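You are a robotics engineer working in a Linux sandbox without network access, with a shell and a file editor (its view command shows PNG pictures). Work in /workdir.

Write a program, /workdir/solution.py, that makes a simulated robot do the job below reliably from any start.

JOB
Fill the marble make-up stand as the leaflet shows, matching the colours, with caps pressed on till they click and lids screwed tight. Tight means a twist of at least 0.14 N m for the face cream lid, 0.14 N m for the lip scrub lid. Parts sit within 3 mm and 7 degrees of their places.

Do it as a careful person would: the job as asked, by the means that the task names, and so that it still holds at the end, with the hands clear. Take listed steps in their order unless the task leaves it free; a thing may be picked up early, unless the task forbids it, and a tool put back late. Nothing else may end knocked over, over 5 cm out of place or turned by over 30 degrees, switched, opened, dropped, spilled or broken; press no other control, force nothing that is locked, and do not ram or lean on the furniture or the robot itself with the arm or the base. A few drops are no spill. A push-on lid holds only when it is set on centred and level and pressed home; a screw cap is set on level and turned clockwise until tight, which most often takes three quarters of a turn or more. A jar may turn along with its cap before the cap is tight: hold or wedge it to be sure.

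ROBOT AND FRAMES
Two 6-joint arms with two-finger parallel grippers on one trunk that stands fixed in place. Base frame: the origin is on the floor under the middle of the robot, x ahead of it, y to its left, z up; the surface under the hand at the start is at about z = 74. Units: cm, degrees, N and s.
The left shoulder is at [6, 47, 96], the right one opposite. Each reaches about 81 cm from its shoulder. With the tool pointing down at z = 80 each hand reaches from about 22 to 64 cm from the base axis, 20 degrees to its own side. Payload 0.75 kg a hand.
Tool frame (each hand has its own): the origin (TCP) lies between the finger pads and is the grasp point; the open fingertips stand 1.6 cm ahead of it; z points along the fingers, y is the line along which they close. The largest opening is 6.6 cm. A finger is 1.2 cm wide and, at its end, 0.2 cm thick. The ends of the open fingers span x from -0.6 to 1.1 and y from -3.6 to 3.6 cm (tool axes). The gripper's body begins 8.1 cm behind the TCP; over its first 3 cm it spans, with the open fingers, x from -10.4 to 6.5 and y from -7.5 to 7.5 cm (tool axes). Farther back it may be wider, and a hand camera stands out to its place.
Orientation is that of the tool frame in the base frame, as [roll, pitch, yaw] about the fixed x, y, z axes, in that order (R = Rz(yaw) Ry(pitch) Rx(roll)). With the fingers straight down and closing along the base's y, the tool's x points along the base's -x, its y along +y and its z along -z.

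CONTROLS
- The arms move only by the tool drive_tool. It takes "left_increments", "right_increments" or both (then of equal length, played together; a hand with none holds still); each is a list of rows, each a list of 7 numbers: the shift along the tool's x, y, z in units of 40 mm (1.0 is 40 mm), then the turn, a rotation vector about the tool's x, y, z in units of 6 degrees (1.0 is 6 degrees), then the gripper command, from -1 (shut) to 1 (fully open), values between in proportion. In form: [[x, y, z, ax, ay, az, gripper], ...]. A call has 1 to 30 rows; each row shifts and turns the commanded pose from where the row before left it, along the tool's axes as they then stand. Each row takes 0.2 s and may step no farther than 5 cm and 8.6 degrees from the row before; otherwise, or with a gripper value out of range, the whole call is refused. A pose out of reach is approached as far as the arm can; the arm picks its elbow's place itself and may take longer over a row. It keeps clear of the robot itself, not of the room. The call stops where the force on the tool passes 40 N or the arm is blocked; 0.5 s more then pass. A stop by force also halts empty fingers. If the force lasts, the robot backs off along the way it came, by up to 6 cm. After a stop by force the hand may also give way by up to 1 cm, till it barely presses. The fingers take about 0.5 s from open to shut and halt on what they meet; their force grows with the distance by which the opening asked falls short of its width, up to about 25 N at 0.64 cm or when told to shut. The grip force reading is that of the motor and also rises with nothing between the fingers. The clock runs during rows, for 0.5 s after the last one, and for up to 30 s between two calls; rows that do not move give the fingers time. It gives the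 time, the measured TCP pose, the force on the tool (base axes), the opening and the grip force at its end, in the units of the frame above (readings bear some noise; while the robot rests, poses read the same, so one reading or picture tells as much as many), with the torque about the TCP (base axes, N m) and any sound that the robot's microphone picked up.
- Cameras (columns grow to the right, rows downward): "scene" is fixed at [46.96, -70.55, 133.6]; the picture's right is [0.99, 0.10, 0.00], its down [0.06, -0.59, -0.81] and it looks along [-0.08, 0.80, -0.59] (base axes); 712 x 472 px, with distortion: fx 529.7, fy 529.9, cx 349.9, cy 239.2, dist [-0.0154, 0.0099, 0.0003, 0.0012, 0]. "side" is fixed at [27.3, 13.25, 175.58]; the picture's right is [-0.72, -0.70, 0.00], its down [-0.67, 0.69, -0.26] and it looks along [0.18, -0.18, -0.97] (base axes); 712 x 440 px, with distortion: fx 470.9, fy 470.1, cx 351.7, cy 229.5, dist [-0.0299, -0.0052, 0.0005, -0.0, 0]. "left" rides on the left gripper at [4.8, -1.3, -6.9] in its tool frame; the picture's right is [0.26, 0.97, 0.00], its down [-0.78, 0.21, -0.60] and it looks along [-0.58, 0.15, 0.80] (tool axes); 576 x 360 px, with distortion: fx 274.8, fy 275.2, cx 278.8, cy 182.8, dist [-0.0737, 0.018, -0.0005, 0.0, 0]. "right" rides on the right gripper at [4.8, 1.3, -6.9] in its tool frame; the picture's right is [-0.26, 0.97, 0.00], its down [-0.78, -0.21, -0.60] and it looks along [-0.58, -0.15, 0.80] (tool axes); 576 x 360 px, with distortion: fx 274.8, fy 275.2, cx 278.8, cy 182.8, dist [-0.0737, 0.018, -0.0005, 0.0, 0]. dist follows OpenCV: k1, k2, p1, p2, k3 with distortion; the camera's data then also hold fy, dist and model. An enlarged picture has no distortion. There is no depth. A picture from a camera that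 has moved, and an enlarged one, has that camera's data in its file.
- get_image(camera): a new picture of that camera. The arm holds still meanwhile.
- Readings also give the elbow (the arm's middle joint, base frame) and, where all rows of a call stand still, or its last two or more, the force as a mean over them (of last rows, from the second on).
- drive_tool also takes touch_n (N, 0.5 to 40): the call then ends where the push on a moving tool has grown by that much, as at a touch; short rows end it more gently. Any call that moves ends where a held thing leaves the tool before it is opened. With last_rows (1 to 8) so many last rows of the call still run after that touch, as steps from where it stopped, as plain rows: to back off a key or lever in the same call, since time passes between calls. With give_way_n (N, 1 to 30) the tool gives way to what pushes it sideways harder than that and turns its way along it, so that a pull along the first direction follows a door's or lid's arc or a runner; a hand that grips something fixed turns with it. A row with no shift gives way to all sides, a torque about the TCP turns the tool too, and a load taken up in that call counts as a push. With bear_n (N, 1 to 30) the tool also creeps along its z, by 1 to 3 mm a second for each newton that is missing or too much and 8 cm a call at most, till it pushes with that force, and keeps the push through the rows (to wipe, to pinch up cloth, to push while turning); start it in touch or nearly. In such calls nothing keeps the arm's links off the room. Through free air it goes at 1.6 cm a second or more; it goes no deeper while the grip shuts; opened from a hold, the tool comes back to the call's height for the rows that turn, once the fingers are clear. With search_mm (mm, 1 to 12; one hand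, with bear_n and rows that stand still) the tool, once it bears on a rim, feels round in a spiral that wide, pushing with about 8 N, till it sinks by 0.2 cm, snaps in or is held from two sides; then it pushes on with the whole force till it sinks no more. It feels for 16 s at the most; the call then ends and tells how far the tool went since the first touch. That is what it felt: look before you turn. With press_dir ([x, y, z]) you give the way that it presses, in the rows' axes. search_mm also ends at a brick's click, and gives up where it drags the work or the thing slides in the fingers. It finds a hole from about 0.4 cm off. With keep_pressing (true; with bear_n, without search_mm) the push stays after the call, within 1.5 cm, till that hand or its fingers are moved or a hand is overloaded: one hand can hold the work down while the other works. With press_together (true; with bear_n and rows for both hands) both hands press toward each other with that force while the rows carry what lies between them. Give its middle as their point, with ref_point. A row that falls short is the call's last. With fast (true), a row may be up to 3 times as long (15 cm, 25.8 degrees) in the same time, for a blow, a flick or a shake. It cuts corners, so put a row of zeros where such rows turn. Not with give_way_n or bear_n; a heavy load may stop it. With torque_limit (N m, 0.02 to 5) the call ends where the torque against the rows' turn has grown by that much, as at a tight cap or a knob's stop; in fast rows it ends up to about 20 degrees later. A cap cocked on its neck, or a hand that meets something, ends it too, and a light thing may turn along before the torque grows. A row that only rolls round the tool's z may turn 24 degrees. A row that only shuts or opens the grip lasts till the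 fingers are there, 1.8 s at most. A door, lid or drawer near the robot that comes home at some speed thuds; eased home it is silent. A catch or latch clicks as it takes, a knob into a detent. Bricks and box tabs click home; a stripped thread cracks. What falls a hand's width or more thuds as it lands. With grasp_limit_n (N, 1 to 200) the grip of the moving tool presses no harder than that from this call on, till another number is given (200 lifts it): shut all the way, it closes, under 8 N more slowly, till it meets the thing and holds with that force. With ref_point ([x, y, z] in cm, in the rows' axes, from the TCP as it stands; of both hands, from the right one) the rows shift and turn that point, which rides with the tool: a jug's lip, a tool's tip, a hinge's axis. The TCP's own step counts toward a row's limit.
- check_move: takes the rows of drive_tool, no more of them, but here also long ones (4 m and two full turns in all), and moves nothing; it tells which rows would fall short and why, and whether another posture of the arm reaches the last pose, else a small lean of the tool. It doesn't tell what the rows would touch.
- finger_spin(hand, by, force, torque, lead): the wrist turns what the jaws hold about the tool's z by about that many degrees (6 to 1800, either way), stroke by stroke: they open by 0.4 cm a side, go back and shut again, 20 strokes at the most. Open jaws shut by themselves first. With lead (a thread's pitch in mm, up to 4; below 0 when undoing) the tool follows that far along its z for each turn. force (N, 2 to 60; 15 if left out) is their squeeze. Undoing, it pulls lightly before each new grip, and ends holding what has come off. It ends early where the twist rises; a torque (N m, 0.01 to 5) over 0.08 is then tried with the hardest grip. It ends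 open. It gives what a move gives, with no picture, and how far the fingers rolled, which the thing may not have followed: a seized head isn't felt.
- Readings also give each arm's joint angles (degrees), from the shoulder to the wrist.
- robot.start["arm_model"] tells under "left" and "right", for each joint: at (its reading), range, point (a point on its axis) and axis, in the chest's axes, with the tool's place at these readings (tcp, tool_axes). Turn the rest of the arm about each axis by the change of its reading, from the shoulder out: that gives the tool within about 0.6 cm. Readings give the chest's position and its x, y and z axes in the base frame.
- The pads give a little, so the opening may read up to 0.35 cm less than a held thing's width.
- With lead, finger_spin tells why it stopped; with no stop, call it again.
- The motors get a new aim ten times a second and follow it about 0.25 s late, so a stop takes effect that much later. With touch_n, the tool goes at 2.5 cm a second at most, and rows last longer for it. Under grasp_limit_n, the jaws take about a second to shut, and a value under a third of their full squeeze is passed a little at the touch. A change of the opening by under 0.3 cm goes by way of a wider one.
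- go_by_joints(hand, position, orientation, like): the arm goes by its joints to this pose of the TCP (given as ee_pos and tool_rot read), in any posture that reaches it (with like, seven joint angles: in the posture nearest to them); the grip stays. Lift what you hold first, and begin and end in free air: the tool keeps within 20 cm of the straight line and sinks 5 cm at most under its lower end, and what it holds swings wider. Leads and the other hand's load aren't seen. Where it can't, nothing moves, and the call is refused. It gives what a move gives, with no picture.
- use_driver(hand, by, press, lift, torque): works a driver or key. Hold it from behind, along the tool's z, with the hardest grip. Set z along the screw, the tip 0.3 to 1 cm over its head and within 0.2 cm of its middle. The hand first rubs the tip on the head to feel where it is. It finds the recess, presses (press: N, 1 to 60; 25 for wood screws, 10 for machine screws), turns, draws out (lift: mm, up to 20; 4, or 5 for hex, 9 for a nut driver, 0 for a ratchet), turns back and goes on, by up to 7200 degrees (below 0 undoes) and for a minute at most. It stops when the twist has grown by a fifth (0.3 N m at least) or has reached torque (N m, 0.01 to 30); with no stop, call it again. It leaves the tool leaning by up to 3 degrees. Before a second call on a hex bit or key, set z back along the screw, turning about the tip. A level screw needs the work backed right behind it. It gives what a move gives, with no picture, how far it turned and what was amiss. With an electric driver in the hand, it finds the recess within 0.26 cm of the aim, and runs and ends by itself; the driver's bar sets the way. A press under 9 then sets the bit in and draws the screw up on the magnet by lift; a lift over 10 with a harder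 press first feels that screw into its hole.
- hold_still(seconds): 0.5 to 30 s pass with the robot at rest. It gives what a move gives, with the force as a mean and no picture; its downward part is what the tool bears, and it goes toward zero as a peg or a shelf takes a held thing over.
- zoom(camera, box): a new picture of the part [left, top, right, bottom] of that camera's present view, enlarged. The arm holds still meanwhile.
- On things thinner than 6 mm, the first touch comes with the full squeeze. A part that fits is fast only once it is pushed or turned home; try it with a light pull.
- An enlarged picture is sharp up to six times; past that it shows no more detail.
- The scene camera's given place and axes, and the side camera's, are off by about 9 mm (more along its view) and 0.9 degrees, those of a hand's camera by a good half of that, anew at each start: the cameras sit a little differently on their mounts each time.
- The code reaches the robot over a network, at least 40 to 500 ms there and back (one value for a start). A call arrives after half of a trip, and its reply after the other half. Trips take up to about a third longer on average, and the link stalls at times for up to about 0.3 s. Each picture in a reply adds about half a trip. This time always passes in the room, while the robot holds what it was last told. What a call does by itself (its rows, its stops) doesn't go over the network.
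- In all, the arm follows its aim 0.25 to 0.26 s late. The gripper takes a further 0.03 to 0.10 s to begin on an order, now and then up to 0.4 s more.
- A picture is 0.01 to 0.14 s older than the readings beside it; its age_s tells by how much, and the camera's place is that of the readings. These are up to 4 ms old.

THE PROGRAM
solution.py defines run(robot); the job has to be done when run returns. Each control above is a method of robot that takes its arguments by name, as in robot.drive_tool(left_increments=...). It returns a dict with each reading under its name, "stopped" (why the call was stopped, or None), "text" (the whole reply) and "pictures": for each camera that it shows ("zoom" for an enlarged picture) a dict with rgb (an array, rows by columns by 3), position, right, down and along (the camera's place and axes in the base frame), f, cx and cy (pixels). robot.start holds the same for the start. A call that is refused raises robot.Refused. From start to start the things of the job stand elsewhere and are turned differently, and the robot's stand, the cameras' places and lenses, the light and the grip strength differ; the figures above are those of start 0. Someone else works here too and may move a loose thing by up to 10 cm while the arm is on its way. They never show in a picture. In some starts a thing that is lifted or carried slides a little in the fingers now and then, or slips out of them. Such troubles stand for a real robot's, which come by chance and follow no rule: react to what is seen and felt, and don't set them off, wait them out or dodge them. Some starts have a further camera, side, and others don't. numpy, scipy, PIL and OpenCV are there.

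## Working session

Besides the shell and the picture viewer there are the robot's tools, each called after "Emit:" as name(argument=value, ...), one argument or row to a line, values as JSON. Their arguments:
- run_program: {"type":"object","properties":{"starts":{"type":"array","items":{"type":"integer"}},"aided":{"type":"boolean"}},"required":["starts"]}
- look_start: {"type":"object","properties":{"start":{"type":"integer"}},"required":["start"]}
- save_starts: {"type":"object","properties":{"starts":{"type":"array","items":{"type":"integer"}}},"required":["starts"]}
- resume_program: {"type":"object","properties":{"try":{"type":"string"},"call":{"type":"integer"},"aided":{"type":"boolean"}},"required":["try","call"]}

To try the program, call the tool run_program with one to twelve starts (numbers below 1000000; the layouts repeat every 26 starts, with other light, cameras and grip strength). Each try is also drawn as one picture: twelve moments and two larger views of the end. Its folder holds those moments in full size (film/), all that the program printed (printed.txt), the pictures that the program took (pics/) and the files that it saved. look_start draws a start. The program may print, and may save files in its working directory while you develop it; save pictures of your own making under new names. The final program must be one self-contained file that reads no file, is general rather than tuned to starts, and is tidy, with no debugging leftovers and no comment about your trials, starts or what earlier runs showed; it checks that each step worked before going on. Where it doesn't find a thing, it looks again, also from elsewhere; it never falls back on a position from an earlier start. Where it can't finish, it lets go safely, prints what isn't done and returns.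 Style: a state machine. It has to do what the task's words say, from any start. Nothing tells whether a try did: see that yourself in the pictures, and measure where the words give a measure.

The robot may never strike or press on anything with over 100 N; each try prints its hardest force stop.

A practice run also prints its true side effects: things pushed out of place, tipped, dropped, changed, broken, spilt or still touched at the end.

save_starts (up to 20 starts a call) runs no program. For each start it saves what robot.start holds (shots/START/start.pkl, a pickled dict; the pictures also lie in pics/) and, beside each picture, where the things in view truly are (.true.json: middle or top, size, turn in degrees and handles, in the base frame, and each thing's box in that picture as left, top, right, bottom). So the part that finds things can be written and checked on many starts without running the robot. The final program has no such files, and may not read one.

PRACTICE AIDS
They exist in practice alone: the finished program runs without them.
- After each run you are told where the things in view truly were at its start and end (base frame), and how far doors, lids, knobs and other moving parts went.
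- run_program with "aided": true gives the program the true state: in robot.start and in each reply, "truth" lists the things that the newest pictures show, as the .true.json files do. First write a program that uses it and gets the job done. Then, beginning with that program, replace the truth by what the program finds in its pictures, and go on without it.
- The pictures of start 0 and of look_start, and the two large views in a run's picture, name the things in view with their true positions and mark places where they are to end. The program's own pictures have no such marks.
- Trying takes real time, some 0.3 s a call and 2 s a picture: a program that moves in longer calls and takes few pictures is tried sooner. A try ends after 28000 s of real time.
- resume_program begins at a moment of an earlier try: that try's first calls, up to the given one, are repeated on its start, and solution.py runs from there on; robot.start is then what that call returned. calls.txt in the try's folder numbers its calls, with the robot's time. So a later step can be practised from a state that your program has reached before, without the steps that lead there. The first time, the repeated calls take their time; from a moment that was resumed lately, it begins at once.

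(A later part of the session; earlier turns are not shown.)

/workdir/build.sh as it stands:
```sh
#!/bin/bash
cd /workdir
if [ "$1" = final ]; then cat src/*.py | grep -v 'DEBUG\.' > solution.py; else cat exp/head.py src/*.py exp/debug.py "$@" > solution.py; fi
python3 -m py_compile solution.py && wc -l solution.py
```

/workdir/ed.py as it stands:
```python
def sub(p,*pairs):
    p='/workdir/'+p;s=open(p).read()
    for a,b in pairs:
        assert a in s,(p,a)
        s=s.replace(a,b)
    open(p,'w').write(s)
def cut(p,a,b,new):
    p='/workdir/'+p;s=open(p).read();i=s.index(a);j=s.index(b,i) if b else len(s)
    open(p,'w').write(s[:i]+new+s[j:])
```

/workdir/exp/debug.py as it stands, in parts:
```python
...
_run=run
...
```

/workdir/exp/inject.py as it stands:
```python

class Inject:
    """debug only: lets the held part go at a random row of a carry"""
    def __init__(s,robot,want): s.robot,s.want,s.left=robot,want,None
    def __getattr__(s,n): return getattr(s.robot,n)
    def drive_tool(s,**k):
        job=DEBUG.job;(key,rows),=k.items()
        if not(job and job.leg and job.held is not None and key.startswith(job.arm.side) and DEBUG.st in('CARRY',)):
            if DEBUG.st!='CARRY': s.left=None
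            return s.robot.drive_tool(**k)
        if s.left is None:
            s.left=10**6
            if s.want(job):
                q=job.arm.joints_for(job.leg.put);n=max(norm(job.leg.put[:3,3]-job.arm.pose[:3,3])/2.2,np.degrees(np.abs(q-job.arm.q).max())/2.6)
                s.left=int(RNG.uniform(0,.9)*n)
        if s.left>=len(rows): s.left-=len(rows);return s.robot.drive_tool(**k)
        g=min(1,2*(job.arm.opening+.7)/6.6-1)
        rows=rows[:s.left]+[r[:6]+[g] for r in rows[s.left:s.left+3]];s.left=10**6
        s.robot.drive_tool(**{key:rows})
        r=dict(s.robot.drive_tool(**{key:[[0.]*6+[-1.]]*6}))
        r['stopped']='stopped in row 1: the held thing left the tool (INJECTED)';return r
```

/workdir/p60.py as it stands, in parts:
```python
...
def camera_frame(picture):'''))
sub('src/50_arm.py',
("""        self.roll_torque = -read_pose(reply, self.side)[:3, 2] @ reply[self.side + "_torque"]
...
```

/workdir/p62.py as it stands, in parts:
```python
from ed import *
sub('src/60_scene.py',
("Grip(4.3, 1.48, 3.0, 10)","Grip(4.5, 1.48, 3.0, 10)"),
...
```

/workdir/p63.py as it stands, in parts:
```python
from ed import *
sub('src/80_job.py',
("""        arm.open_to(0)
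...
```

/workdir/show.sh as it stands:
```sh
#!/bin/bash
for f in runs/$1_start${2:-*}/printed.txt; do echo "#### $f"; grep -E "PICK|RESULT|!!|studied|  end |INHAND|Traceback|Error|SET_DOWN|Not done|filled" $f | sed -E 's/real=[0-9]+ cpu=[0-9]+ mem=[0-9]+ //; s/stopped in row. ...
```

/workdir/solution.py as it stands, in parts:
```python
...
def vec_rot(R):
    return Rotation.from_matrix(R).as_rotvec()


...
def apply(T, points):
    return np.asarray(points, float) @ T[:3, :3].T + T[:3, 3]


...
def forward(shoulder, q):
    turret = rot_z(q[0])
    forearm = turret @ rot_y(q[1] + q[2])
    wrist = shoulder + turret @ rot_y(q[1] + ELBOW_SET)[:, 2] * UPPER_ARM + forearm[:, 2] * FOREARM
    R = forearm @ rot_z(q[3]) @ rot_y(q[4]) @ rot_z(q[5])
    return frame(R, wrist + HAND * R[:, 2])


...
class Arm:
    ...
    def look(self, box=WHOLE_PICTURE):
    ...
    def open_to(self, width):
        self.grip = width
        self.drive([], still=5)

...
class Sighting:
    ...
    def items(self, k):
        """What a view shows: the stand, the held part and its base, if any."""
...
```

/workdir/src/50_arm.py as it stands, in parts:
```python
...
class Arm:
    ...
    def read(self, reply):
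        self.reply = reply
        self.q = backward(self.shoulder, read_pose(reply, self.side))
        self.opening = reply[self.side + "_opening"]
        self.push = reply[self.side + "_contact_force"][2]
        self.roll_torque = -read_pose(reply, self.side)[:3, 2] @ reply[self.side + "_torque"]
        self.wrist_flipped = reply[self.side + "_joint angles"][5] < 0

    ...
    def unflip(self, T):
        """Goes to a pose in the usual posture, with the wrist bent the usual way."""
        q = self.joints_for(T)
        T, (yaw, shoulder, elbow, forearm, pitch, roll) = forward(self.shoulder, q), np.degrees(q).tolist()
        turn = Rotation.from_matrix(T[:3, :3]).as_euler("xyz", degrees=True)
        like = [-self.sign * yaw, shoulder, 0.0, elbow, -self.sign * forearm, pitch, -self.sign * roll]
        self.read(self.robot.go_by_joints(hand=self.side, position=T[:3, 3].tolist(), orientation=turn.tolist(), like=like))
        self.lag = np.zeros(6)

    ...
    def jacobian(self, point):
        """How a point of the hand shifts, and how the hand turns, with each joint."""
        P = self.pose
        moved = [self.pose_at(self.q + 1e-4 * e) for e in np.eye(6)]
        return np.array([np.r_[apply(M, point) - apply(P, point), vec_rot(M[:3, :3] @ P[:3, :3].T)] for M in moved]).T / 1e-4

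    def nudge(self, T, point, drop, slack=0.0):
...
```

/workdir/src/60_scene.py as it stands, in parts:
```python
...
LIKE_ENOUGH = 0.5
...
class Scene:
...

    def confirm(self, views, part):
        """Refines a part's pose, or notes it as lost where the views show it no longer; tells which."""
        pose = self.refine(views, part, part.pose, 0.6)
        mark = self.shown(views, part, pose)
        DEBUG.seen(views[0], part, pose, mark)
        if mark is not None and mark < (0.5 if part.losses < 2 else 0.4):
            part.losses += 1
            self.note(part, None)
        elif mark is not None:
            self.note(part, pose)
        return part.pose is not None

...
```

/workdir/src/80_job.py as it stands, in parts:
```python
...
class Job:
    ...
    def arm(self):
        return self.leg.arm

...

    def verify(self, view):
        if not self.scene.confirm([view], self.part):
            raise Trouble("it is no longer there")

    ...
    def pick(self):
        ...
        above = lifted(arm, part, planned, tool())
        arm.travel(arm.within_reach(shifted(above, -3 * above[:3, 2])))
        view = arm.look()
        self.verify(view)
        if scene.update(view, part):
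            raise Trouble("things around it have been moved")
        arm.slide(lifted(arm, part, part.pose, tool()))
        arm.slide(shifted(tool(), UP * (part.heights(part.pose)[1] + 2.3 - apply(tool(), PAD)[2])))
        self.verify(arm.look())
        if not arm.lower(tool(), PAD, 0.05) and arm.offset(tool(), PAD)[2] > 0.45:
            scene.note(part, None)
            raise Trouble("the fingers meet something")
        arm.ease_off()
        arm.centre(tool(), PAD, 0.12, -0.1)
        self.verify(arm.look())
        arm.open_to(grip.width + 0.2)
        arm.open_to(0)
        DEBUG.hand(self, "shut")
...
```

```bash
cd /workdir && cat > p64.py <<'E'
from ed import *
sub('src/50_arm.py',
("""        T, (yaw, shoulder, elbow, forearm, pitch, roll) = forward(self.shoulder, q), np.degrees(q).tolist()
        turn = Rotation.from_matrix(T[:3, :3]).as_euler("xyz", degrees=True)
""","""        T, (yaw, shoulder, elbow, forearm, pitch, roll) = forward(self.shoulder, q), np.degrees(q).tolist()
        position, turn = T[:3, 3].tolist(), Rotation.from_matrix(T[:3, :3]).as_euler("xyz", degrees=True).tolist()
"""),
("position=T[:3, 3].tolist(), orientation=turn.tolist(), like=like","position=position, orientation=turn, like=like"),
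("""        return np.array([np.r_[apply(M, point) - apply(P, point), vec_rot(M[:3, :3] @ P[:3, :3].T)] for M in moved]).T / 1e-4
""","""        changes = [np.r_[apply(M, point) - apply(P, point), vec_rot(M[:3, :3] @ P[:3, :3].T)] for M in moved]
        return np.array(changes).T / 1e-4
"""))
E
python3 p64.py; cat > exp/e23.py <<'E'

def want(job):
    if not hasattr(job,'doomed'):
        P=job.scene.parts;job.doomed={P[RNG.integers(0,5)],P[RNG.integers(5,10)],P[RNG.integers(12,14)],P[RNG.choice([10,11,14])]}
        job.doomed={p for p in sorted(job.doomed,key=lambda p:p.name) if p.kind=='lid' or RNG.random()<.6}
    if job.part not in job.doomed: return False
    job.doomed.remove(job.part);return True
def run(robot):
    global RNG
    RNG=np.random.default_rng(int(abs(robot.start['left_ee_pos'][0])*1000)+7)
    try: _run(Inject(robot,want))
    finally: print(' '*2500)
E
./build.sh exp/inject.py exp/e23.py; cat > unused.py <<'E'
import ast,re,collections
s=open('solution.py').read();t=ast.parse(s);w=collections.Counter(re.findall(r'\w+',s))
print([k for k,v in w.items() if v==1 and any((isinstance(n,(ast.FunctionDef,ast.ClassDef)) and n.name==k) or (isinstance(n,ast.Name) and n.id==k and isinstance(n.ctx,ast.Store)) or (isinstance(n,ast.Attribute) and n.attr==k and isinstance(n.ctx,ast.Store)) for n in ast.walk(t))])
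E
```

```text
2328 solution.py
```

Emit:
run_program(
  starts=[78,80,81,83,85,86,88,90],
  aided=true,
)

```text
start 78: the program ran to its end; ended at 3058 s after 1670 calls; force stops 0; side effects: none; picture: runs/021_start78/film.png
truly, at the start (base frame, cm): marble make-up stand middle [52.9, 6.0, 75.5], turned -91.0 degrees; red lipstick middle [51.1, 24.5, 77.2], turned -82.0 degrees; orange lipstick middle [45.8, 38.1, 77.2], turned -74.0 degrees; pink lipstick middle [46.2, 25.5, 77.2], turned -76.0 degrees; purple lipstick middle [51.9, 34.8, 77.2], turned -117.0 degrees; brown lipstick middle [38.4, 29.7, 77.2], turned -88.0 degrees; face cream pot middle [67.5, -19.4, 75.8], turned -56.0 degrees; lip scrub pot middle [60.6, 29.3, 75.8], turned -83.0 degrees; powder brush middle [59.7, -17.6, 78.1], turned -110.0 degrees; red lipstick cap middle [61.2, -24.9, 75.9], turned -61.0 degrees; orange lipstick cap middle [42.8, -17.0, 75.9], turned -65.0 degrees; pink lipstick cap middle [43.9, -26.5, 75.9], turned -105.0 degrees; purple lipstick cap middle [37.2, -16.3, 75.9], turned -104.0 degrees; brown lipstick cap middle [49.4, -10.9, 75.9], turned -71.0 degrees; face cream lid middle [57.4, 36.7, 74.7], turned -109.0 degrees; lip scrub lid middle [55.1, -27.7, 74.7], turned -83.0 degrees
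truly, at the end (base frame, cm): marble make-up stand middle [52.9, 6.0, 75.5], turned -91.0 degrees; red lipstick middle [57.1, 15.9, 78.6], turned -106.0 degrees; orange lipstick middle [57.0, 10.9, 78.6], turned -70.0 degrees; pink lipstick middle [56.9, 5.9, 78.6], turned 179.0 degrees; purple lipstick middle [56.8, 0.9, 78.6], turned 138.0 degrees; brown lipstick middle [56.7, -4.1, 78.6], turned -147.0 degrees; face cream pot middle [49.8, 13.5, 77.6], turned 88.0 degrees; lip scrub pot middle [49.6, -1.5, 77.6], turned -92.0 degrees; powder brush middle [49.6, 6.1, 79.5], turned -136.0 degrees; red lipstick cap middle [57.1, 15.9, 80.6], turned -70.0 degrees; orange lipstick cap middle [57.0, 10.9, 80.6], turned -23.0 degrees; pink lipstick cap middle [56.9, 5.9, 80.6], turned -49.0 degrees; purple lipstick cap middle [56.8, 0.9, 80.6], turned -177.0 degrees; brown lipstick cap middle [56.7, -4.1, 80.6], turned -30.0 degrees; face cream lid middle [49.8, 13.5, 79.4], turned 152.0 degrees; lip scrub lid middle [49.6, -1.5, 79.4], turned 113.0 degrees

start 80: the program ran to its end; ended at 2482 s after 1479 calls; force stops 0; side effects: none; picture: runs/021_start80/film.png
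truly, at the start (base frame, cm): marble make-up stand middle [52.3, 3.0, 75.5], turned -107.0 degrees; red lipstick middle [54.6, 26.4, 77.2], turned -77.0 degrees; orange lipstick middle [41.8, 38.8, 77.2], turned -117.0 degrees; pink lipstick middle [36.0, 15.8, 77.2], turned -96.0 degrees; purple lipstick middle [41.6, 23.9, 77.2], turned -92.0 degrees; brown lipstick middle [47.2, 24.7, 77.2], turned -85.0 degrees; face cream pot middle [60.7, -19.2, 75.8], turned -85.0 degrees; lip scrub pot middle [60.9, 27.5, 75.8], turned -125.0 degrees; powder brush middle [67.3, -4.3, 78.1], turned -117.0 degrees; red lipstick cap middle [51.5, -20.5, 75.9], turned -110.0 degrees; orange lipstick cap middle [36.6, -13.2, 75.9], turned -112.0 degrees; pink lipstick cap middle [52.1, -26.6, 75.9], turned -64.0 degrees; purple lipstick cap middle [46.1, -20.3, 75.9], turned -88.0 degrees; brown lipstick cap middle [50.2, -15.7, 75.9], turned -72.0 degrees; face cream lid middle [52.3, 35.0, 74.7], turned -96.0 degrees; lip scrub lid middle [66.9, -26.0, 74.7], turned -82.0 degrees
truly, at the end (base frame, cm): marble make-up stand middle [52.3, 3.0, 75.5], turned -107.0 degrees; red lipstick middle [59.1, 11.3, 78.6], turned -118.0 degrees; orange lipstick middle [57.6, 6.6, 78.6], turned -31.0 degrees; pink lipstick middle [56.1, 1.8, 78.6], turned -122.0 degrees; purple lipstick middle [54.7, -3.0, 78.7], turned -110.0 degrees; brown lipstick middle [53.2, -7.8, 78.6], turned -122.0 degrees; face cream pot middle [51.5, 11.1, 77.6], turned -18.0 degrees; lip scrub pot middle [47.1, -3.3, 77.6], turned -108.0 degrees; powder brush middle [49.3, 3.9, 79.5], turned -155.0 degrees; red lipstick cap middle [59.1, 11.3, 80.6], turned 28.0 degrees; orange lipstick cap middle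 [57.6, 6.6, 80.6], turned -66.0 degrees; pink lipstick cap middle [56.1, 1.8, 80.6], turned -97.0 degrees; purple lipstick cap middle [62.7, 3.9, 75.0], turned -69.0 degrees; brown lipstick cap middle [53.2, -7.8, 80.6], turned -68.0 degrees; face cream lid middle [51.5, 11.1, 79.4], turned 177.0 degrees; lip scrub lid middle [47.1, -3.3, 79.4], turned -164.0 degrees

start 81: the program ran to its end; ended at 3377 s after 1736 calls; force stops 0; side effects: none; picture: runs/021_start81/film.png
truly, at the start (base frame, cm): marble make-up stand middle [56.6, 6.3, 75.5], turned -88.0 degrees; red lipstick middle [40.7, 21.6, 77.2], turned -93.0 degrees; orange lipstick middle [40.6, 32.0, 77.2], turned -114.0 degrees; pink lipstick middle [35.8, 12.8, 77.2], turned -99.0 degrees; purple lipstick middle [52.6, 33.0, 77.2], turned -116.0 degrees; brown lipstick middle [60.4, 23.3, 77.2], turned -69.0 degrees; face cream pot middle [59.6, -16.0, 75.8], turned -112.0 degrees; lip scrub pot middle [62.7, 29.6, 75.8], turned -83.0 degrees; powder brush middle [68.1, -12.8, 78.1], turned -86.0 degrees; red lipstick cap middle [51.7, -24.4, 75.9], turned -90.0 degrees; orange lipstick cap middle [45.4, -9.0, 75.9], turned -106.0 degrees; pink lipstick cap middle [50.8, -32.5, 75.9], turned -106.0 degrees; purple lipstick cap middle [37.5, -22.4, 75.9], turned -72.0 degrees; brown lipstick cap middle [42.8, -14.8, 75.9], turned -104.0 degrees; face cream lid middle [70.8, 33.0, 74.7], turned -67.0 degrees; lip scrub lid middle [61.5, -29.8, 74.7], turned -80.0 degrees
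truly, at the end (base frame, cm): marble make-up stand middle [56.6, 6.3, 75.5], turned -88.0 degrees; red lipstick middle [60.3, 16.4, 78.6], turned -120.0 degrees; orange lipstick middle [60.5, 11.4, 78.6], turned 37.0 degrees; pink lipstick middle [60.6, 6.4, 78.6], turned -13.0 degrees; purple lipstick middle [60.8, 1.4, 78.6], turned 136.0 degrees; brown lipstick middle [60.9, -3.6, 78.6], turned 175.0 degrees; face cream pot middle [53.2, 13.7, 77.6], turned 0.0 degrees; lip scrub pot middle [53.6, -1.3, 77.6], turned 90.0 degrees; powder brush middle [53.4, 6.2, 79.5], turned -58.0 degrees; red lipstick cap middle [60.3, 16.4, 80.6], turned -85.0 degrees; orange lipstick cap middle [60.5, 11.4, 80.6], turned -46.0 degrees; pink lipstick cap middle [60.6, 6.4, 80.6], turned 10.0 degrees; purple lipstick cap middle [60.8, 1.4, 80.6], turned 170.0 degrees; brown lipstick cap middle [60.9, -3.6, 80.6], turned -33.0 degrees; face cream lid middle [53.2, 13.7, 79.4], turned -159.0 degrees; lip scrub lid middle [53.6, -1.3, 79.4], turned -150.0 degrees

start 83: the program ran to its end; ended at 3063 s after 1853 calls; force stops 0; side effects: none; picture: runs/021_start83/film.png
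truly, at the start (base frame, cm): marble make-up stand middle [54.1, 6.5, 75.5], turned -113.0 degrees; red lipstick middle [51.2, 25.2, 77.2], turned -100.0 degrees; orange lipstick middle [58.4, 30.0, 77.2], turned -89.0 degrees; pink lipstick middle [44.1, 25.3, 77.2], turned -110.0 degrees; purple lipstick middle [53.4, 31.5, 77.2], turned -82.0 degrees; brown lipstick middle [38.4, 30.0, 77.2], turned -72.0 degrees; face cream pot middle [61.9, -17.0, 75.8], turned -112.0 degrees; lip scrub pot middle [64.3, 28.4, 75.8], turned -118.0 degrees; powder brush middle [70.3, -16.7, 78.1], turned -80.0 degrees; red lipstick cap middle [64.1, -24.6, 75.9], turned -85.0 degrees; orange lipstick cap middle [42.8, -15.1, 75.9], turned -117.0 degrees; pink lipstick cap middle [47.4, -16.1, 75.9], turned -106.0 degrees; purple lipstick cap middle [44.0, -20.1, 75.9], turned -93.0 degrees; brown lipstick cap middle [54.2, -14.7, 75.9], turned -103.0 degrees; face cream lid middle [61.7, 35.2, 74.7], turned -81.0 degrees; lip scrub lid middle [55.7, -30.2, 74.7], turned -72.0 degrees
truly, at the end (base frame, cm): marble make-up stand middle [54.1, 6.5, 75.5], turned -113.0 degrees; red lipstick middle [61.7, 14.1, 78.6], turned -22.0 degrees; orange lipstick middle [59.7, 9.5, 78.6], turned -100.0 degrees; pink lipstick middle [57.8, 4.9, 78.6], turned -25.0 degrees; purple lipstick middle [55.9, 0.3, 78.6], turned -30.0 degrees; brown lipstick middle [53.9, -4.3, 78.6], turned -100.0 degrees; face cream pot middle [54.1, 14.6, 77.6], turned -114.0 degrees; lip scrub pot middle [48.3, 0.8, 77.6], turned -114.0 degrees; powder brush middle [51.2, 7.7, 79.5], turned -58.0 degrees; red lipstick cap middle [61.7, 14.1, 80.6], turned -13.0 degrees; orange lipstick cap middle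 [59.7, 9.5, 80.6], turned 29.0 degrees; pink lipstick cap middle [57.8, 4.9, 80.6], turned -48.0 degrees; purple lipstick cap middle [55.9, 0.3, 80.6], turned -7.0 degrees; brown lipstick cap middle [53.9, -4.3, 80.6], turned -74.0 degrees; face cream lid middle [54.1, 14.6, 79.4], turned -124.0 degrees; lip scrub lid middle [48.3, 0.8, 79.4], turned -112.0 degrees

start 85: the program ran to its end; ended at 2865 s after 1633 calls; force stops 0; side effects: none; picture: runs/021_start85/film.png
truly, at the start (base frame, cm): marble make-up stand middle [57.2, 8.0, 75.5], turned -84.0 degrees; red lipstick middle [51.9, 25.7, 77.2], turned -98.0 degrees; orange lipstick middle [39.8, 36.9, 77.2], turned -95.0 degrees; pink lipstick middle [56.6, 27.1, 77.2], turned -67.0 degrees; purple lipstick middle [43.6, 25.2, 77.2], turned -104.0 degrees; brown lipstick middle [44.5, 20.8, 77.2], turned -64.0 degrees; face cream pot middle [59.5, -14.1, 75.8], turned -44.0 degrees; lip scrub pot middle [63.5, 27.6, 75.8], turned -125.0 degrees; powder brush middle [68.1, -16.2, 78.1], turned -92.0 degrees; red lipstick cap middle [53.4, -23.0, 75.9], turned -71.0 degrees; orange lipstick cap middle [37.2, -12.7, 75.9], turned -122.0 degrees; pink lipstick cap middle [51.2, -28.8, 75.9], turned -87.0 degrees; purple lipstick cap middle [34.2, -8.7, 75.9], turned -92.0 degrees; brown lipstick cap middle [42.6, -14.4, 75.9], turned -122.0 degrees; face cream lid middle [53.6, 37.8, 74.7], turned -122.0 degrees; lip scrub lid middle [57.7, -30.0, 74.7], turned -88.0 degrees
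truly, at the end (base frame, cm): marble make-up stand middle [57.2, 7.9, 75.5], turned -84.0 degrees; red lipstick middle [60.2, 18.3, 78.6], turned -137.0 degrees; orange lipstick middle [60.7, 13.3, 78.6], turned -38.0 degrees; pink lipstick middle [61.2, 8.3, 78.6], turned -150.0 degrees; purple lipstick middle [61.7, 3.4, 78.6], turned -169.0 degrees; brown lipstick middle [62.2, -1.6, 78.6], turned -135.0 degrees; face cream pot middle [53.3, 15.1, 77.6], turned 4.0 degrees; lip scrub pot middle [54.8, 0.2, 77.6], turned -175.0 degrees; powder brush middle [54.1, 7.6, 79.5], turned -78.0 degrees; red lipstick cap middle [60.2, 18.3, 80.6], turned -66.0 degrees; orange lipstick cap middle [60.7, 13.3, 80.6], turned -127.0 degrees; pink lipstick cap middle [61.2, 8.3, 80.6], turned 24.0 degrees; purple lipstick cap middle [61.7, 3.4, 80.6], turned 149.0 degrees; brown lipstick cap middle [62.2, -1.6, 80.6], turned 171.0 degrees; face cream lid middle [53.3, 15.1, 79.4], turned -154.0 degrees; lip scrub lid middle [54.8, 0.2, 79.4], turned 158.0 degrees

start 86: the program ran to its end; ended at 3840 s after 1832 calls; force stops 0; side effects: none; picture: runs/021_start86/film.png
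truly, at the start (base frame, cm): marble make-up stand middle [56.1, 5.9, 75.5], turned -101.0 degrees; red lipstick middle [39.8, 21.2, 77.2], turned -106.0 degrees; orange lipstick middle [48.1, 35.4, 77.2], turned -76.0 degrees; pink lipstick middle [39.7, 16.7, 77.2], turned -91.0 degrees; purple lipstick middle [43.2, 26.1, 77.2], turned -114.0 degrees; brown lipstick middle [54.8, 35.6, 77.2], turned -100.0 degrees; face cream pot middle [59.4, -19.0, 75.8], turned -73.0 degrees; lip scrub pot middle [61.1, 29.1, 75.8], turned -118.0 degrees; powder brush middle [67.6, -17.3, 78.1], turned -55.0 degrees; red lipstick cap middle [43.1, -8.6, 75.9], turned -122.0 degrees; orange lipstick cap middle [43.5, -14.1, 75.9], turned -61.0 degrees; pink lipstick cap middle [42.4, -26.3, 75.9], turned -115.0 degrees; purple lipstick cap middle [52.6, -22.0, 75.9], turned -91.0 degrees; brown lipstick cap middle [59.5, -12.7, 75.9], turned -115.0 degrees; face cream lid middle [67.5, 34.1, 74.7], turned -91.0 degrees; lip scrub lid middle [62.9, -28.6, 74.7], turned -78.0 degrees
truly, at the end (base frame, cm): marble make-up stand middle [56.1, 5.9, 75.5], turned -101.0 degrees; red lipstick middle [62.0, 15.0, 78.6], turned -26.0 degrees; orange lipstick middle [61.0, 10.1, 78.6], turned -8.0 degrees; pink lipstick middle [60.0, 5.2, 78.6], turned -125.0 degrees; purple lipstick middle [59.0, 0.2, 78.6], turned 169.0 degrees; brown lipstick middle [58.0, -4.7, 78.6], turned -21.0 degrees; face cream pot middle [54.4, 13.9, 77.6], turned 78.0 degrees; lip scrub pot middle [51.4, -0.8, 77.6], turned -102.0 degrees; powder brush middle [52.9, 6.6, 79.5], turned -27.0 degrees; red lipstick cap middle [62.0, 15.0, 80.6], turned -108.0 degrees; orange lipstick cap middle [61.0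, 10.1, 80.6], turned 29.0 degrees; pink lipstick cap middle [60.0, 5.2, 80.6], turned -126.0 degrees; purple lipstick cap middle [59.0, 0.2, 80.6], turned -19.0 degrees; brown lipstick cap middle [58.0, -4.7, 80.6], turned -84.0 degrees; face cream lid middle [54.4, 13.9, 79.4], turned 122.0 degrees; lip scrub lid middle [51.4, -0.8, 79.4], turned -149.0 degrees

start 88: the program ran to its end; ended at 3181 s after 1702 calls; force stops 0; side effects: none; picture: runs/021_start88/film.png
truly, at the start (base frame, cm): marble make-up stand middle [57.9, 6.1, 75.5], turned -99.0 degrees; red lipstick middle [45.3, 16.2, 77.2], turned -105.0 degrees; orange lipstick middle [41.0, 26.5, 77.2], turned -85.0 degrees; pink lipstick middle [38.7, 15.8, 77.2], turned -60.0 degrees; purple lipstick middle [46.4, 27.7, 77.2], turned -76.0 degrees; brown lipstick middle [38.1, 31.2, 77.2], turned -79.0 degrees; face cream pot middle [61.9, -16.0, 75.8], turned -107.0 degrees; lip scrub pot middle [67.1, 30.0, 75.8], turned -86.0 degrees; powder brush middle [70.2, -12.3, 78.1], turned -70.0 degrees; red lipstick cap middle [60.7, -22.4, 75.9], turned -85.0 degrees; orange lipstick cap middle [40.2, -12.1, 75.9], turned -115.0 degrees; pink lipstick cap middle [41.2, -16.9, 75.9], turned -99.0 degrees; purple lipstick cap middle [51.5, -19.0, 75.9], turned -92.0 degrees; brown lipstick cap middle [40.2, -3.4, 75.9], turned -60.0 degrees; face cream lid middle [56.4, 28.7, 74.7], turned -127.0 degrees; lip scrub lid middle [60.7, -28.1, 74.7], turned -108.0 degrees
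truly, at the end (base frame, cm): marble make-up stand middle [57.9, 6.1, 75.5], turned -99.0 degrees; red lipstick middle [63.5, 15.3, 78.6], turned -154.0 degrees; orange lipstick middle [62.7, 10.4, 78.6], turned -132.0 degrees; pink lipstick middle [61.9, 5.4, 78.6], turned -99.0 degrees; purple lipstick middle [61.1, 0.5, 78.6], turned 36.0 degrees; brown lipstick middle [60.3, -4.4, 78.6], turned -87.0 degrees; face cream pot middle [56.0, 14.0, 77.6], turned -11.0 degrees; lip scrub pot middle [53.6, -0.8, 77.6], turned -100.0 degrees; powder brush middle [54.7, 6.6, 79.5], turned -48.0 degrees; red lipstick cap middle [63.5, 15.3, 80.6], turned 4.0 degrees; orange lipstick cap middle [62.7, 10.4, 80.6], turned -72.0 degrees; pink lipstick cap middle [61.9, 5.4, 80.6], turned -50.0 degrees; purple lipstick cap middle [61.1, 0.5, 80.6], turned -22.0 degrees; brown lipstick cap middle [60.3, -4.4, 80.6], turned -121.0 degrees; face cream lid middle [56.0, 14.0, 79.4], turned 133.0 degrees; lip scrub lid middle [53.6, -0.8, 79.4], turned -136.0 degrees

start 90: the program ran to its end; ended at 2782 s after 1568 calls; force stops 0; side effects: none; picture: runs/021_start90/film.png
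truly, at the start (base frame, cm): marble make-up stand middle [55.6, 5.2, 75.5], turned -97.0 degrees; red lipstick middle [51.2, 23.8, 77.2], turned -70.0 degrees; orange lipstick middle [60.6, 40.5, 77.2], turned -92.0 degrees; pink lipstick middle [55.8, 24.0, 77.2], turned -53.0 degrees; purple lipstick middle [42.8, 30.0, 77.2], turned -61.0 degrees; brown lipstick middle [41.1, 22.6, 77.2], turned -91.0 degrees; face cream pot middle [60.6, -19.4, 75.8], turned -86.0 degrees; lip scrub pot middle [63.2, 27.3, 75.8], turned -118.0 degrees; powder brush middle [71.6, -14.5, 78.1], turned -90.0 degrees; red lipstick cap middle [52.5, -23.4, 75.9], turned -106.0 degrees; orange lipstick cap middle [41.4, -11.6, 75.9], turned -51.0 degrees; pink lipstick cap middle [48.3, -29.3, 75.9], turned -105.0 degrees; purple lipstick cap middle [48.1, -15.5, 75.9], turned -128.0 degrees; brown lipstick cap middle [53.1, -13.3, 75.9], turned -117.0 degrees; face cream lid middle [53.2, 30.9, 74.7], turned -52.0 degrees; lip scrub lid middle [57.4, -26.8, 74.7], turned -96.0 degrees
truly, at the end (base frame, cm): marble make-up stand middle [55.6, 5.2, 75.5], turned -97.0 degrees; red lipstick middle [60.7, 14.7, 78.6], turned -134.0 degrees; orange lipstick middle [60.2, 9.7, 78.6], turned -46.0 degrees; pink lipstick middle [59.6, 4.7, 78.6], turned 13.0 degrees; purple lipstick middle [59.0, -0.2, 78.6], turned -142.0 degrees; brown lipstick middle [58.4, -5.2, 78.6], turned -152.0 degrees; face cream pot middle [53.3, 13.1, 77.6], turned -8.0 degrees; lip scrub pot middle [51.5, -1.9, 77.6], turned -98.0 degrees; powder brush middle [52.4, 5.6, 79.5], turned -68.0 degrees; red lipstick cap middle [60.7, 14.7, 80.6], turned -33.0 degrees; orange lipstick cap middle [60.2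, 9.7, 80.6], turned 4.0 degrees; pink lipstick cap middle [59.6, 4.7, 80.6], turned -91.0 degrees; purple lipstick cap middle [59.0, -0.2, 80.6], turned -50.0 degrees; brown lipstick cap middle [58.4, -5.2, 80.6], turned -75.0 degrees; face cream lid middle [53.3, 13.1, 79.4], turned -127.0 degrees; lip scrub lid middle [51.5, -1.9, 79.4], turned -116.0 degrees
```

```bash
cd /workdir; for f in runs/021_start*/printed.txt; do echo "#### $f"; grep -E "!!|MOVED|Traceback|Error|SET_DOWN|Not done|filled|studied|  end " $f | sed -E 's/real=[0-9]+ cpu=[0-9]+ mem=[0-9]+ //; s/stopped in row.*left the tool/LEFT/; s/; the commanded.*//; s/  +/ /g; s/ foot [0-9.]+//' | cut -c1-150; done; python3 an53.py 021 | grep -E "seat|op "
```

```text
#### runs/021_start78/printed.txt
!! carry, orange lipstick: LEFT (INJECTED)
 studied orange lipstick 3 0.81 0.81 [50.7 44.5 74.9] lean 90 yaw 58 TRUE [50.9, 44.1, 75.0] tilt 90 yaw -33.0 d10
!! carry, yellow lid: LEFT (INJECTED)
 studied yellow lid 4 0.92 0.92 [ 54. -21.9 75.9] lean 90 yaw 63 TRUE [54.0, -22.2, 76.0] tilt 90 yaw -26.0 d124
 end 0.34 d126
 studied yellow lid 4 0.94 0.94 [37.9 0. 76. ] lean 90 yaw 91 TRUE [38.0, -0.3, 76.0] tilt 90 yaw 0.0 d132
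 end 0.03 d133
The stand is filled.
#### runs/021_start80/printed.txt
!! carry, purple lipstick: LEFT (INJECTED)
 studied purple lipstick 4 0.81 0.81 [41. 14.7 77.2] lean 0 yaw -53 TRUE [40.7, 14.3, 77.2] tilt 0 yaw -119.0 d23
!! carry, purple cap: LEFT (INJECTED)
!! check, purple cap: it isn't seated
 studied purple cap 4 0.91 0.91 [63. 4.6 74.9] lean 90 yaw 21 TRUE [62.6, 3.9, 75.0] tilt 90 yaw -69.0 d69
 end 0.53 d71
!! carry, teal lid: LEFT (INJECTED)
 studied teal lid 4 0.93 0.93 [50.9 36.1 74.7] lean 0 yaw -17 TRUE [50.9, 35.6, 74.7] tilt 0 yaw -95.0 d98
 end 0.01 d99
!! carry, brush: LEFT (INJECTED)
 studied brush 4 0.77 0.77 [57.6 0.2 81. ] lean 0 yaw -138 TRUE [57.2, -0.4, 81.1] tilt 0 yaw -131.0 d115
Not done: purple cap
#### runs/021_start81/printed.txt
!! carry, orange lipstick: LEFT (INJECTED)
 studied orange lipstick 4 0.82 0.82 [38.3 27.2 75.1] lean 90 yaw -163 TRUE [38.9, 26.8, 75.0] tilt 90 yaw -73.0 d10
 ~~ 928.9 PICK MOVED brown lipstick [35.2, 2.5, 77.2] -> [34.7, 2.4, 77.2] tilt 0 yaw -127.0 
 ~~ 1913.0 PICK MOVED face cream pot [59.6, -16.0, 75.8] -> [53.0, -20.8, 75.8] tilt 0 yaw -113.0 
!! pick, teal pot: it is no longer there
 studied teal pot 4 0.81 0.81 [ 52.7 -20.4 75.7] lean 0 yaw -7 TRUE [53.0, -20.8, 75.8] tilt 0 yaw -113.0 d91
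!! carry, teal pot: LEFT (INJECTED)
 studied teal pot 4 0.84 0.84 [ 45.3 -11.8 75.8] lean 0 yaw -25 TRUE [45.6, -12.2, 75.8] tilt 0 yaw -87.0 d95
!! carry, yellow lid: LEFT (INJECTED)
 studied yellow lid 4 0.95 0.95 [ 60.6 -19.7 74.7] lean 0 yaw -85 TRUE [60.9, -20.2, 74.7] tilt 0 yaw -63.0 d128
 end 0.01 d130
The stand is filled.
#### runs/021_start83/printed.txt
!! carry, red lipstick: LEFT (INJECTED)
 studied red lipstick 4 0.86 0.86 [48.4 23. 75.1] lean 90 yaw -157 TRUE [47.9, 22.9, 75.0] tilt 90 yaw -67.0 d4
 ~~ 576.6 PICK MOVED red lipstick [47.9, 22.9, 75.0] -> [48.1, 22.6, 75.0] tilt 90 yaw -66.0 
!! carry, red cap: LEFT (INJECTED)
 studied red cap 4 0.87 0.87 [ 63.6 -22. 76. ] lean 0 yaw 138 TRUE [62.9, -22.3, 75.9] tilt 0 yaw -82.0 d49
 end 0.01 d54
 ~~ 1825.6 PICK MOVED face cream pot [61.9, -17.0, 75.8] -> [54.0, -13.8, 75.8] tilt 0 yaw -114.0 
!! pick, teal pot: it is no longer there
 studied teal pot 4 0.82 0.82 [ 54.7 -13.6 75.7] lean 0 yaw -9 TRUE [54.0, -13.8, 75.8] tilt 0 yaw -114.0 d105
 ~~ 2061.1 CARRY MOVED red lipstick cap [61.7, 14.1, 80.6] -> [62.1, 14.0, 80.7] tilt 5 yaw -13.0 
!! carry, yellow pot: LEFT (INJECTED)
 studied yellow pot 4 0.81 0.81 [59.1 14.3 78.8] lean 0 yaw -79 TRUE [58.6, 14.1, 78.8] tilt 0 yaw -98.0 d120
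 ~~ 2153.1 PICK MOVED face cream pot [54.0, 14.6, 77.6] -> [53.8, 14.7, 78.1] tilt 14 yaw -113.0 
!! carry, teal lid: LEFT (INJECTED)
!! check, teal lid: it isn't seated
 studied teal lid 4 0.94 0.94 [59. 24.7 74.8] lean 0 yaw 32 TRUE [58.6, 24.5, 74.7] tilt 0 yaw -94.0 d131
 end 0.01 d132
 ~~ 2374.8 PUT MOVED face cream pot [53.8, 14.7, 78.1] -> [54.0, 14.6, 77.6] tilt 0 yaw -113.0 
The stand is filled.
#### runs/021_start85/printed.txt
!! carry, brown lipstick: LEFT (INJECTED)
 studied brown lipstick 4 0.76 0.76 [54.3 3.8 80.2] lean 0 yaw -159 TRUE [54.4, 3.6, 80.2] tilt 0 yaw -124.0 d22
!! carry, purple cap: LEFT (INJECTED)
 studied purple cap 4 0.90 0.90 [32.7 -6.1 75. ] lean 90 yaw 118 TRUE [32.8, -6.3, 75.0] tilt 90 yaw -153.0 d72
 end 0.02 d73
 studied purple cap 4 0.91 0.91 [34.4 -3. 75. ] lean 90 yaw 61 TRUE [34.5, -3.2, 75.0] tilt 90 yaw 150.0 d79
 end 0.04 d80
!! pick, yellow pot: LEFT
 studied yellow pot 4 0.83 0.83 [37.6 -0.2 75.8] lean 0 yaw -23 TRUE [37.7, -0.4, 75.8] tilt 0 yaw -150.0 d106
!! carry, teal lid: LEFT (INJECTED)
 studied teal lid 4 0.94 0.94 [54.3 28.1 74.7] lean 0 yaw 62 TRUE [54.5, 27.8, 74.7] tilt 0 yaw -123.0 d116
 end 0.01 d117
The stand is filled.
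#### runs/021_start86/printed.txt
!! carry, brown lipstick: LEFT (INJECTED)
 studied brown lipstick 4 0.75 0.75 [53.7 29.8 74.9] lean 90 yaw -103 TRUE [53.1, 29.7, 75.0] tilt 90 yaw -14.0 d34
!! carry, pink cap: LEFT (INJECTED)
 studied pink cap 4 0.83 0.83 [40.3 -8.3 75. ] lean 90 yaw -178 TRUE [39.7, -8.0, 75.0] tilt 90 yaw -88.0 d66
 end 0.24 d67
 studied pink cap 4 0.85 0.85 [34.3 -3.1 75. ] lean 90 yaw 61 TRUE [33.7, -2.7, 75.0] tilt 90 yaw -30.0 d85
 end 0.17 d86
!! carry, teal pot: LEFT (INJECTED)
 studied teal pot 4 0.78 0.78 [ 61.5 -14.9 75.8] lean 0 yaw 139 TRUE [60.6, -15.2, 75.8] tilt 0 yaw -54.0 d97
!! pick, teal pot: LEFT
 studied teal pot 4 0.75 0.75 [32.3 4.1 75.8] lean 0 yaw -165 TRUE [31.7, 4.1, 75.8] tilt 0 yaw -66.0 d107
!! carry, teal lid: LEFT (INJECTED)
!! check, teal lid: it isn't seated
 studied teal lid 4 0.90 0.90 [60.7 24.1 74.8] lean 0 yaw 82 TRUE [60.2, 24.0, 74.7] tilt 180 yaw 67.0 d124
 end 0.46 d125
 studied teal lid 4 0.88 0.88 [34.8 -3.3 75.7] lean 90 yaw -122 TRUE [34.1, -3.0, 76.0] tilt 90 yaw 148.0 d137
 end 0.03 d138
 studied teal lid 4 0.87 0.87 [37.5 -0.5 75.8] lean 90 yaw 179 TRUE [36.9, -0.4, 75.9] tilt 90 yaw 88.0 d144
 end 0.04 d145
The stand is filled.
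#### runs/021_start88/printed.txt
!! carry, purple lipstick: LEFT (INJECTED)
 studied purple lipstick 4 0.83 0.83 [41.9 24.6 75. ] lean 90 yaw -138 TRUE [42.2, 24.5, 75.0] tilt 90 yaw -48.0 d22
!! pick, brown cap: it is no longer there
 studied brown cap 4 0.76 0.76 [40. -3.3 76. ] lean 0 yaw 61 TRUE [40.2, -3.4, 75.9] tilt 0 yaw -60.0 d73
 end 0.02 d74
!! carry, brown cap: LEFT (INJECTED)
 studied brown cap 4 0.75 0.75 [39.6 -3.5 76. ] lean 0 yaw 57 TRUE [39.9, -3.6, 75.9] tilt 0 yaw -60.0 d78
 end 0.02 d79
!! carry, yellow pot: LEFT (INJECTED)
 studied yellow pot 4 0.83 0.83 [63.9 30.1 75.8] lean 180 yaw 132 TRUE [64.1, 29.9, 75.8] tilt 180 yaw 110.0 d100
 studied yellow pot 4 0.82 0.82 [37.4 -0. 76.2] lean 90 yaw -90 TRUE [37.7, -0.2, 76.1] tilt 90 yaw -179.0 d107
!! carry, yellow lid: LEFT (INJECTED)
 studied yellow lid 4 0.96 0.96 [ 61.1 -23.9 74.7] lean 0 yaw 95 TRUE [61.4, -23.9, 74.7] tilt 0 yaw -110.0 d123
 end 0.01 d124
The stand is filled.
#### runs/021_start90/printed.txt
!! carry, pink cap: LEFT (INJECTED)
 studied pink cap 4 0.85 0.85 [ 41.3 -29.5 76.1] lean 0 yaw 3 TRUE [42.5, -28.8, 75.9] tilt 180 yaw -4.0 d62
 end 0.25 d63
 studied pink cap 4 0.87 0.87 [37.7 0. 75.1] lean 90 yaw 89 TRUE [38.7, 0.8, 75.0] tilt 90 yaw 0.0 d81
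 end 0.20 d82
!! carry, yellow lid: LEFT (INJECTED)
 studied yellow lid 4 0.95 0.95 [ 55.6 -19.9 74.7] lean 0 yaw 173 TRUE [56.7, -19.1, 74.7] tilt 0 yaw -81.0 d115
 end 0.01 d116
The stand is filled.
brush    op           10 [3.06 3.06 3.08 3.1  3.12 3.13 3.14]
brush    seat         8 [0.8  0.8  0.81 0.82 0.83 0.83 0.83]
brush    seatlean     8 [0.4 0.4 0.4 0.9 1.5 2.9 3.5]
brush    seatxy       8 [0.8  0.84 0.94 1.29 1.65 2.52 2.81]
brush    seatz        8 [-0.6  -0.56 -0.28  0.15  0.62  0.76  0.8 ]
cap      op           62 [1.82 1.84 1.85 1.87 1.88 1.91 1.91]
cap      seat         40 [0.81 0.82 0.87 0.91 0.92 0.94 0.94]
cap      seatlean     40 [0.1  0.29 0.47 0.8  1.3  2.1  2.7 ]
cap      seatxy       40 [0.2  0.2  0.39 0.71 1.   1.72 2.34]
cap      seatz        40 [-0.6  -0.2   0.18  0.4   0.72  1.72  3.2 ]
lid      op           27 [3.68 3.69 3.71 3.75 3.8  3.82 3.83]
lid      seat         16 [0.94 0.94 0.95 0.96 0.96 0.97 0.98]
lid      seatlean     16 [0.8  0.8  0.97 1.2  1.73 2.05 2.5 ]
lid      seatxy       16 [0.1  0.13 0.29 0.63 1.1  1.27 1.3 ]
lid      seatz        16 [-2.3  -2.15 -1.47 -1.15 -0.85 -0.52  0.  ]
lipstick op           57 [1.26 1.27 1.28 1.3  1.31 1.33 1.34]
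lipstick seat         40 [0.76 0.77 0.82 0.82 0.83 0.86 0.88]
lipstick seatlean     40 [0.1  0.2  0.67 1.2  1.55 2.1  2.2 ]
lipstick seatxy       40 [0.14 0.4  0.8  1.08 1.36 1.7  1.8 ]
lipstick seatz        40 [-0.5   0.2   0.7   1.    1.42  1.71  2.3 ]
pot      op           33 [4.09 4.1  4.11 4.12 4.13 4.15 4.15]
pot      seat         16 [0.81 0.82 0.86 0.88 0.89 0.9  0.91]
pot      seatlean     16 [0.2  0.35 0.47 0.6  0.62 0.7  0.7 ]
pot      seatxy       16 [0.1  0.1  0.69 0.92 1.53 1.87 1.94]
pot      seatz        16 [-0.6  -0.53 -0.05  0.35  0.5   1.25  1.7 ]
```

```bash
cd /workdir && grep -H "STOP.*left the tool" runs/*/printed.txt | grep -v INJECTED | sed -E 's/; the commanded pose is now the measured one//' | cut -c1-170; grep -H "^!!.*left the tool" runs/*/printed.txt | grep -v INJECTED | cut -c1-90; for s in 85 86; do grep -B6 -A1 "^!!.*pick, .* pot: stopped" runs/021_start$s/printed.txt | cut -c1-200; done
```

```text
runs/016_start6/printed.txt:    ~~ 2548.3 STOP stopped in row 1 (right hand): the held thing left the tool op 0.01 tcp [49.3 -0.6 88.8] 
runs/020_start59/printed.txt:    ~~ 1858.8 STOP stopped in row 12 (left hand): the held thing left the tool op 0.0 tcp [63.2 28.2 87.1] 
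runs/020_start59/printed.txt:    ~~ 1954.6 STOP stopped in row 12 (left hand): the held thing left the tool op 0.0 tcp [62.4 29.3 87.5] 
runs/020_start64/printed.txt:    ~~ 398.8 STOP stopped in row 1 (left hand): the held thing left the tool op 0.0 tcp [57.8  9.  80.9] 
runs/021_start85/printed.txt:    ~~ 1878.6 STOP stopped in row 8 (right hand): the held thing left the tool op 0.0 tcp [37.6 -0.5 83. ] 
runs/021_start86/printed.txt:    ~~ 2260.2 STOP stopped in row 11 (left hand): the held thing left the tool op 0.0 tcp [37.6  1.  87.9] 
runs/016_start6/printed.txt:!!  carry, yellow pot: stopped in row 1 (right hand): the held
runs/020_start59/printed.txt:!!  pick, yellow pot: stopped in row 12 (left hand): the held
runs/020_start59/printed.txt:!!  pick, yellow pot: stopped in row 12 (left hand): the held
runs/020_start64/printed.txt:!!  put, orange lipstick: stopped in row 1 (left hand): the h
runs/021_start85/printed.txt:!!  pick, yellow pot: stopped in row 8 (right hand): the held
runs/021_start86/printed.txt:!!  pick, teal pot: stopped in row 11 (left hand): the held t
== t=1833.3 real=2324 cpu=213 mem=348 PICK yellow pot at [37.5  0.  74. ] lean 0 right cost 7.1 tilt 40 grip 2.6 halt None
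    seen None [0. 0. 0.] d103
    seen 0.87 [ 0.5 -3.4  1.2] d104
    seen 0.9 [-0.5  1.1 -1.4] d105
    shut  op 4.1 push 2.3 TRUE [37.4, -0.3, 75.9] foot 74.0 tilt 0 yaw -151.0 
    ~~ 1878.6 STOP stopped in row 8 (right hand): the held thing left the tool; the commanded pose is now the measured one op 0.0 tcp [37.6 -0.5 83. ] 
!!  pick, yellow pot: stopped in row 8 (right hand): the held thing left the tool; the commanded pose is now the measured one
== 1878.6 RECOVER yellow pot TRUE [37.7, -0.4, 75.8] foot 74.0 tilt 0 yaw -150.0
== t=2217.4 real=2777 cpu=278 mem=338 PICK teal pot at [37.5  0.  74. ] lean 0 left cost 1.7 tilt 20 grip 2.6 halt None
    seen 0.85 [3.9 6.6 0.3] d104
    seen 0.91 [-0.4  0.2 -0. ] d105
    seen 0.91 [-0.7  0.7  0.6] d106
    shut  op 4.11 push 4.0 TRUE [37.2, 0.6, 75.8] foot 74.0 tilt 0 yaw -60.0 snap
    ~~ 2260.2 STOP stopped in row 11 (left hand): the held thing left the tool; the commanded pose is now the measured one op 0.0 tcp [37.6  1.  87.9] 
!!  pick, teal pot: stopped in row 11 (left hand): the held thing left the tool; the commanded pose is now the measured one
== 2260.2 RECOVER teal pot TRUE [31.7, 4.1, 75.8] foot 74.0 tilt 0 yaw -66.0
```

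```bash
cd /workdir && grep -H -B4 "no longer there" runs/021_start88/printed.txt | cut -c1-200; grep -H -B3 -A1 "seen 0.37" runs/0{17,18,20}_*/printed.txt | cut -c1-200
```

```text
runs/021_start88/printed.txt-== t=1384.6 real=1722 cpu=205 mem=343 PICK brown cap at [40.  -3.3 74.1] lean 0 right cost 4.3 tilt 35 grip 2.7 halt None
runs/021_start88/printed.txt-    seen None [0. 0. 0.] d70
runs/021_start88/printed.txt-    seen 0.77 [-1.1  0.6 -0.2] d71
runs/021_start88/printed.txt-    seen 0.5 [ 0.5 -0.1 -0.3] d72
runs/021_start88/printed.txt:!!  pick, brown cap: it is no longer there
runs/017_start12/printed.txt-    seen None [0. 0. 0.] d7
runs/017_start12/printed.txt-    update gone [] {'red lipstick': 0.36} d8
runs/017_start12/printed.txt-    seen 0.89 [-0.3 -1.5 -0.5] d9
runs/017_start12/printed.txt:    seen 0.37 [-0.3  1.2 -0.9] d10
runs/017_start12/printed.txt-!!  pick, pink cap: it is no longer there
```

```bash
cd /workdir && cat > p65.py <<'E'
from ed import *
sub('src/60_scene.py',
("def confirm(self, views, part):","def confirm(self, views, part, least=LIKE_ENOUGH):"),
("mark < (0.5 if part.losses < 2 else 0.4)","mark < least * (1 if part.losses < 2 else 0.8)"))
sub('src/80_job.py',
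("""    def verify(self, view):
        if not self.scene.confirm([view], self.part):""","""    def verify(self, view, least=LIKE_ENOUGH):
        if not self.scene.confirm([view], self.part, least):"""),
("""        self.verify(arm.look())
        arm.open_to(grip.width + 0.2)""","""        self.verify(arm.look(), 0.3)      # between the fingers it is in their shadow
        arm.open_to(grip.width + 0.2)"""))
E
python3 p65.py; ./build.sh final; python3 unused.py; grep -n -i -E "debug|truth|pickle|open\(" solution.py; cp solution.py old/final_a.py
```

```text
2179 solution.py
['rot_x', 'measure', 'choose', 'examine', 'carry', 'tighten', 'release', 'check', 'recover', 'revisit', 'set_down', 'inspect', 'finish']
```

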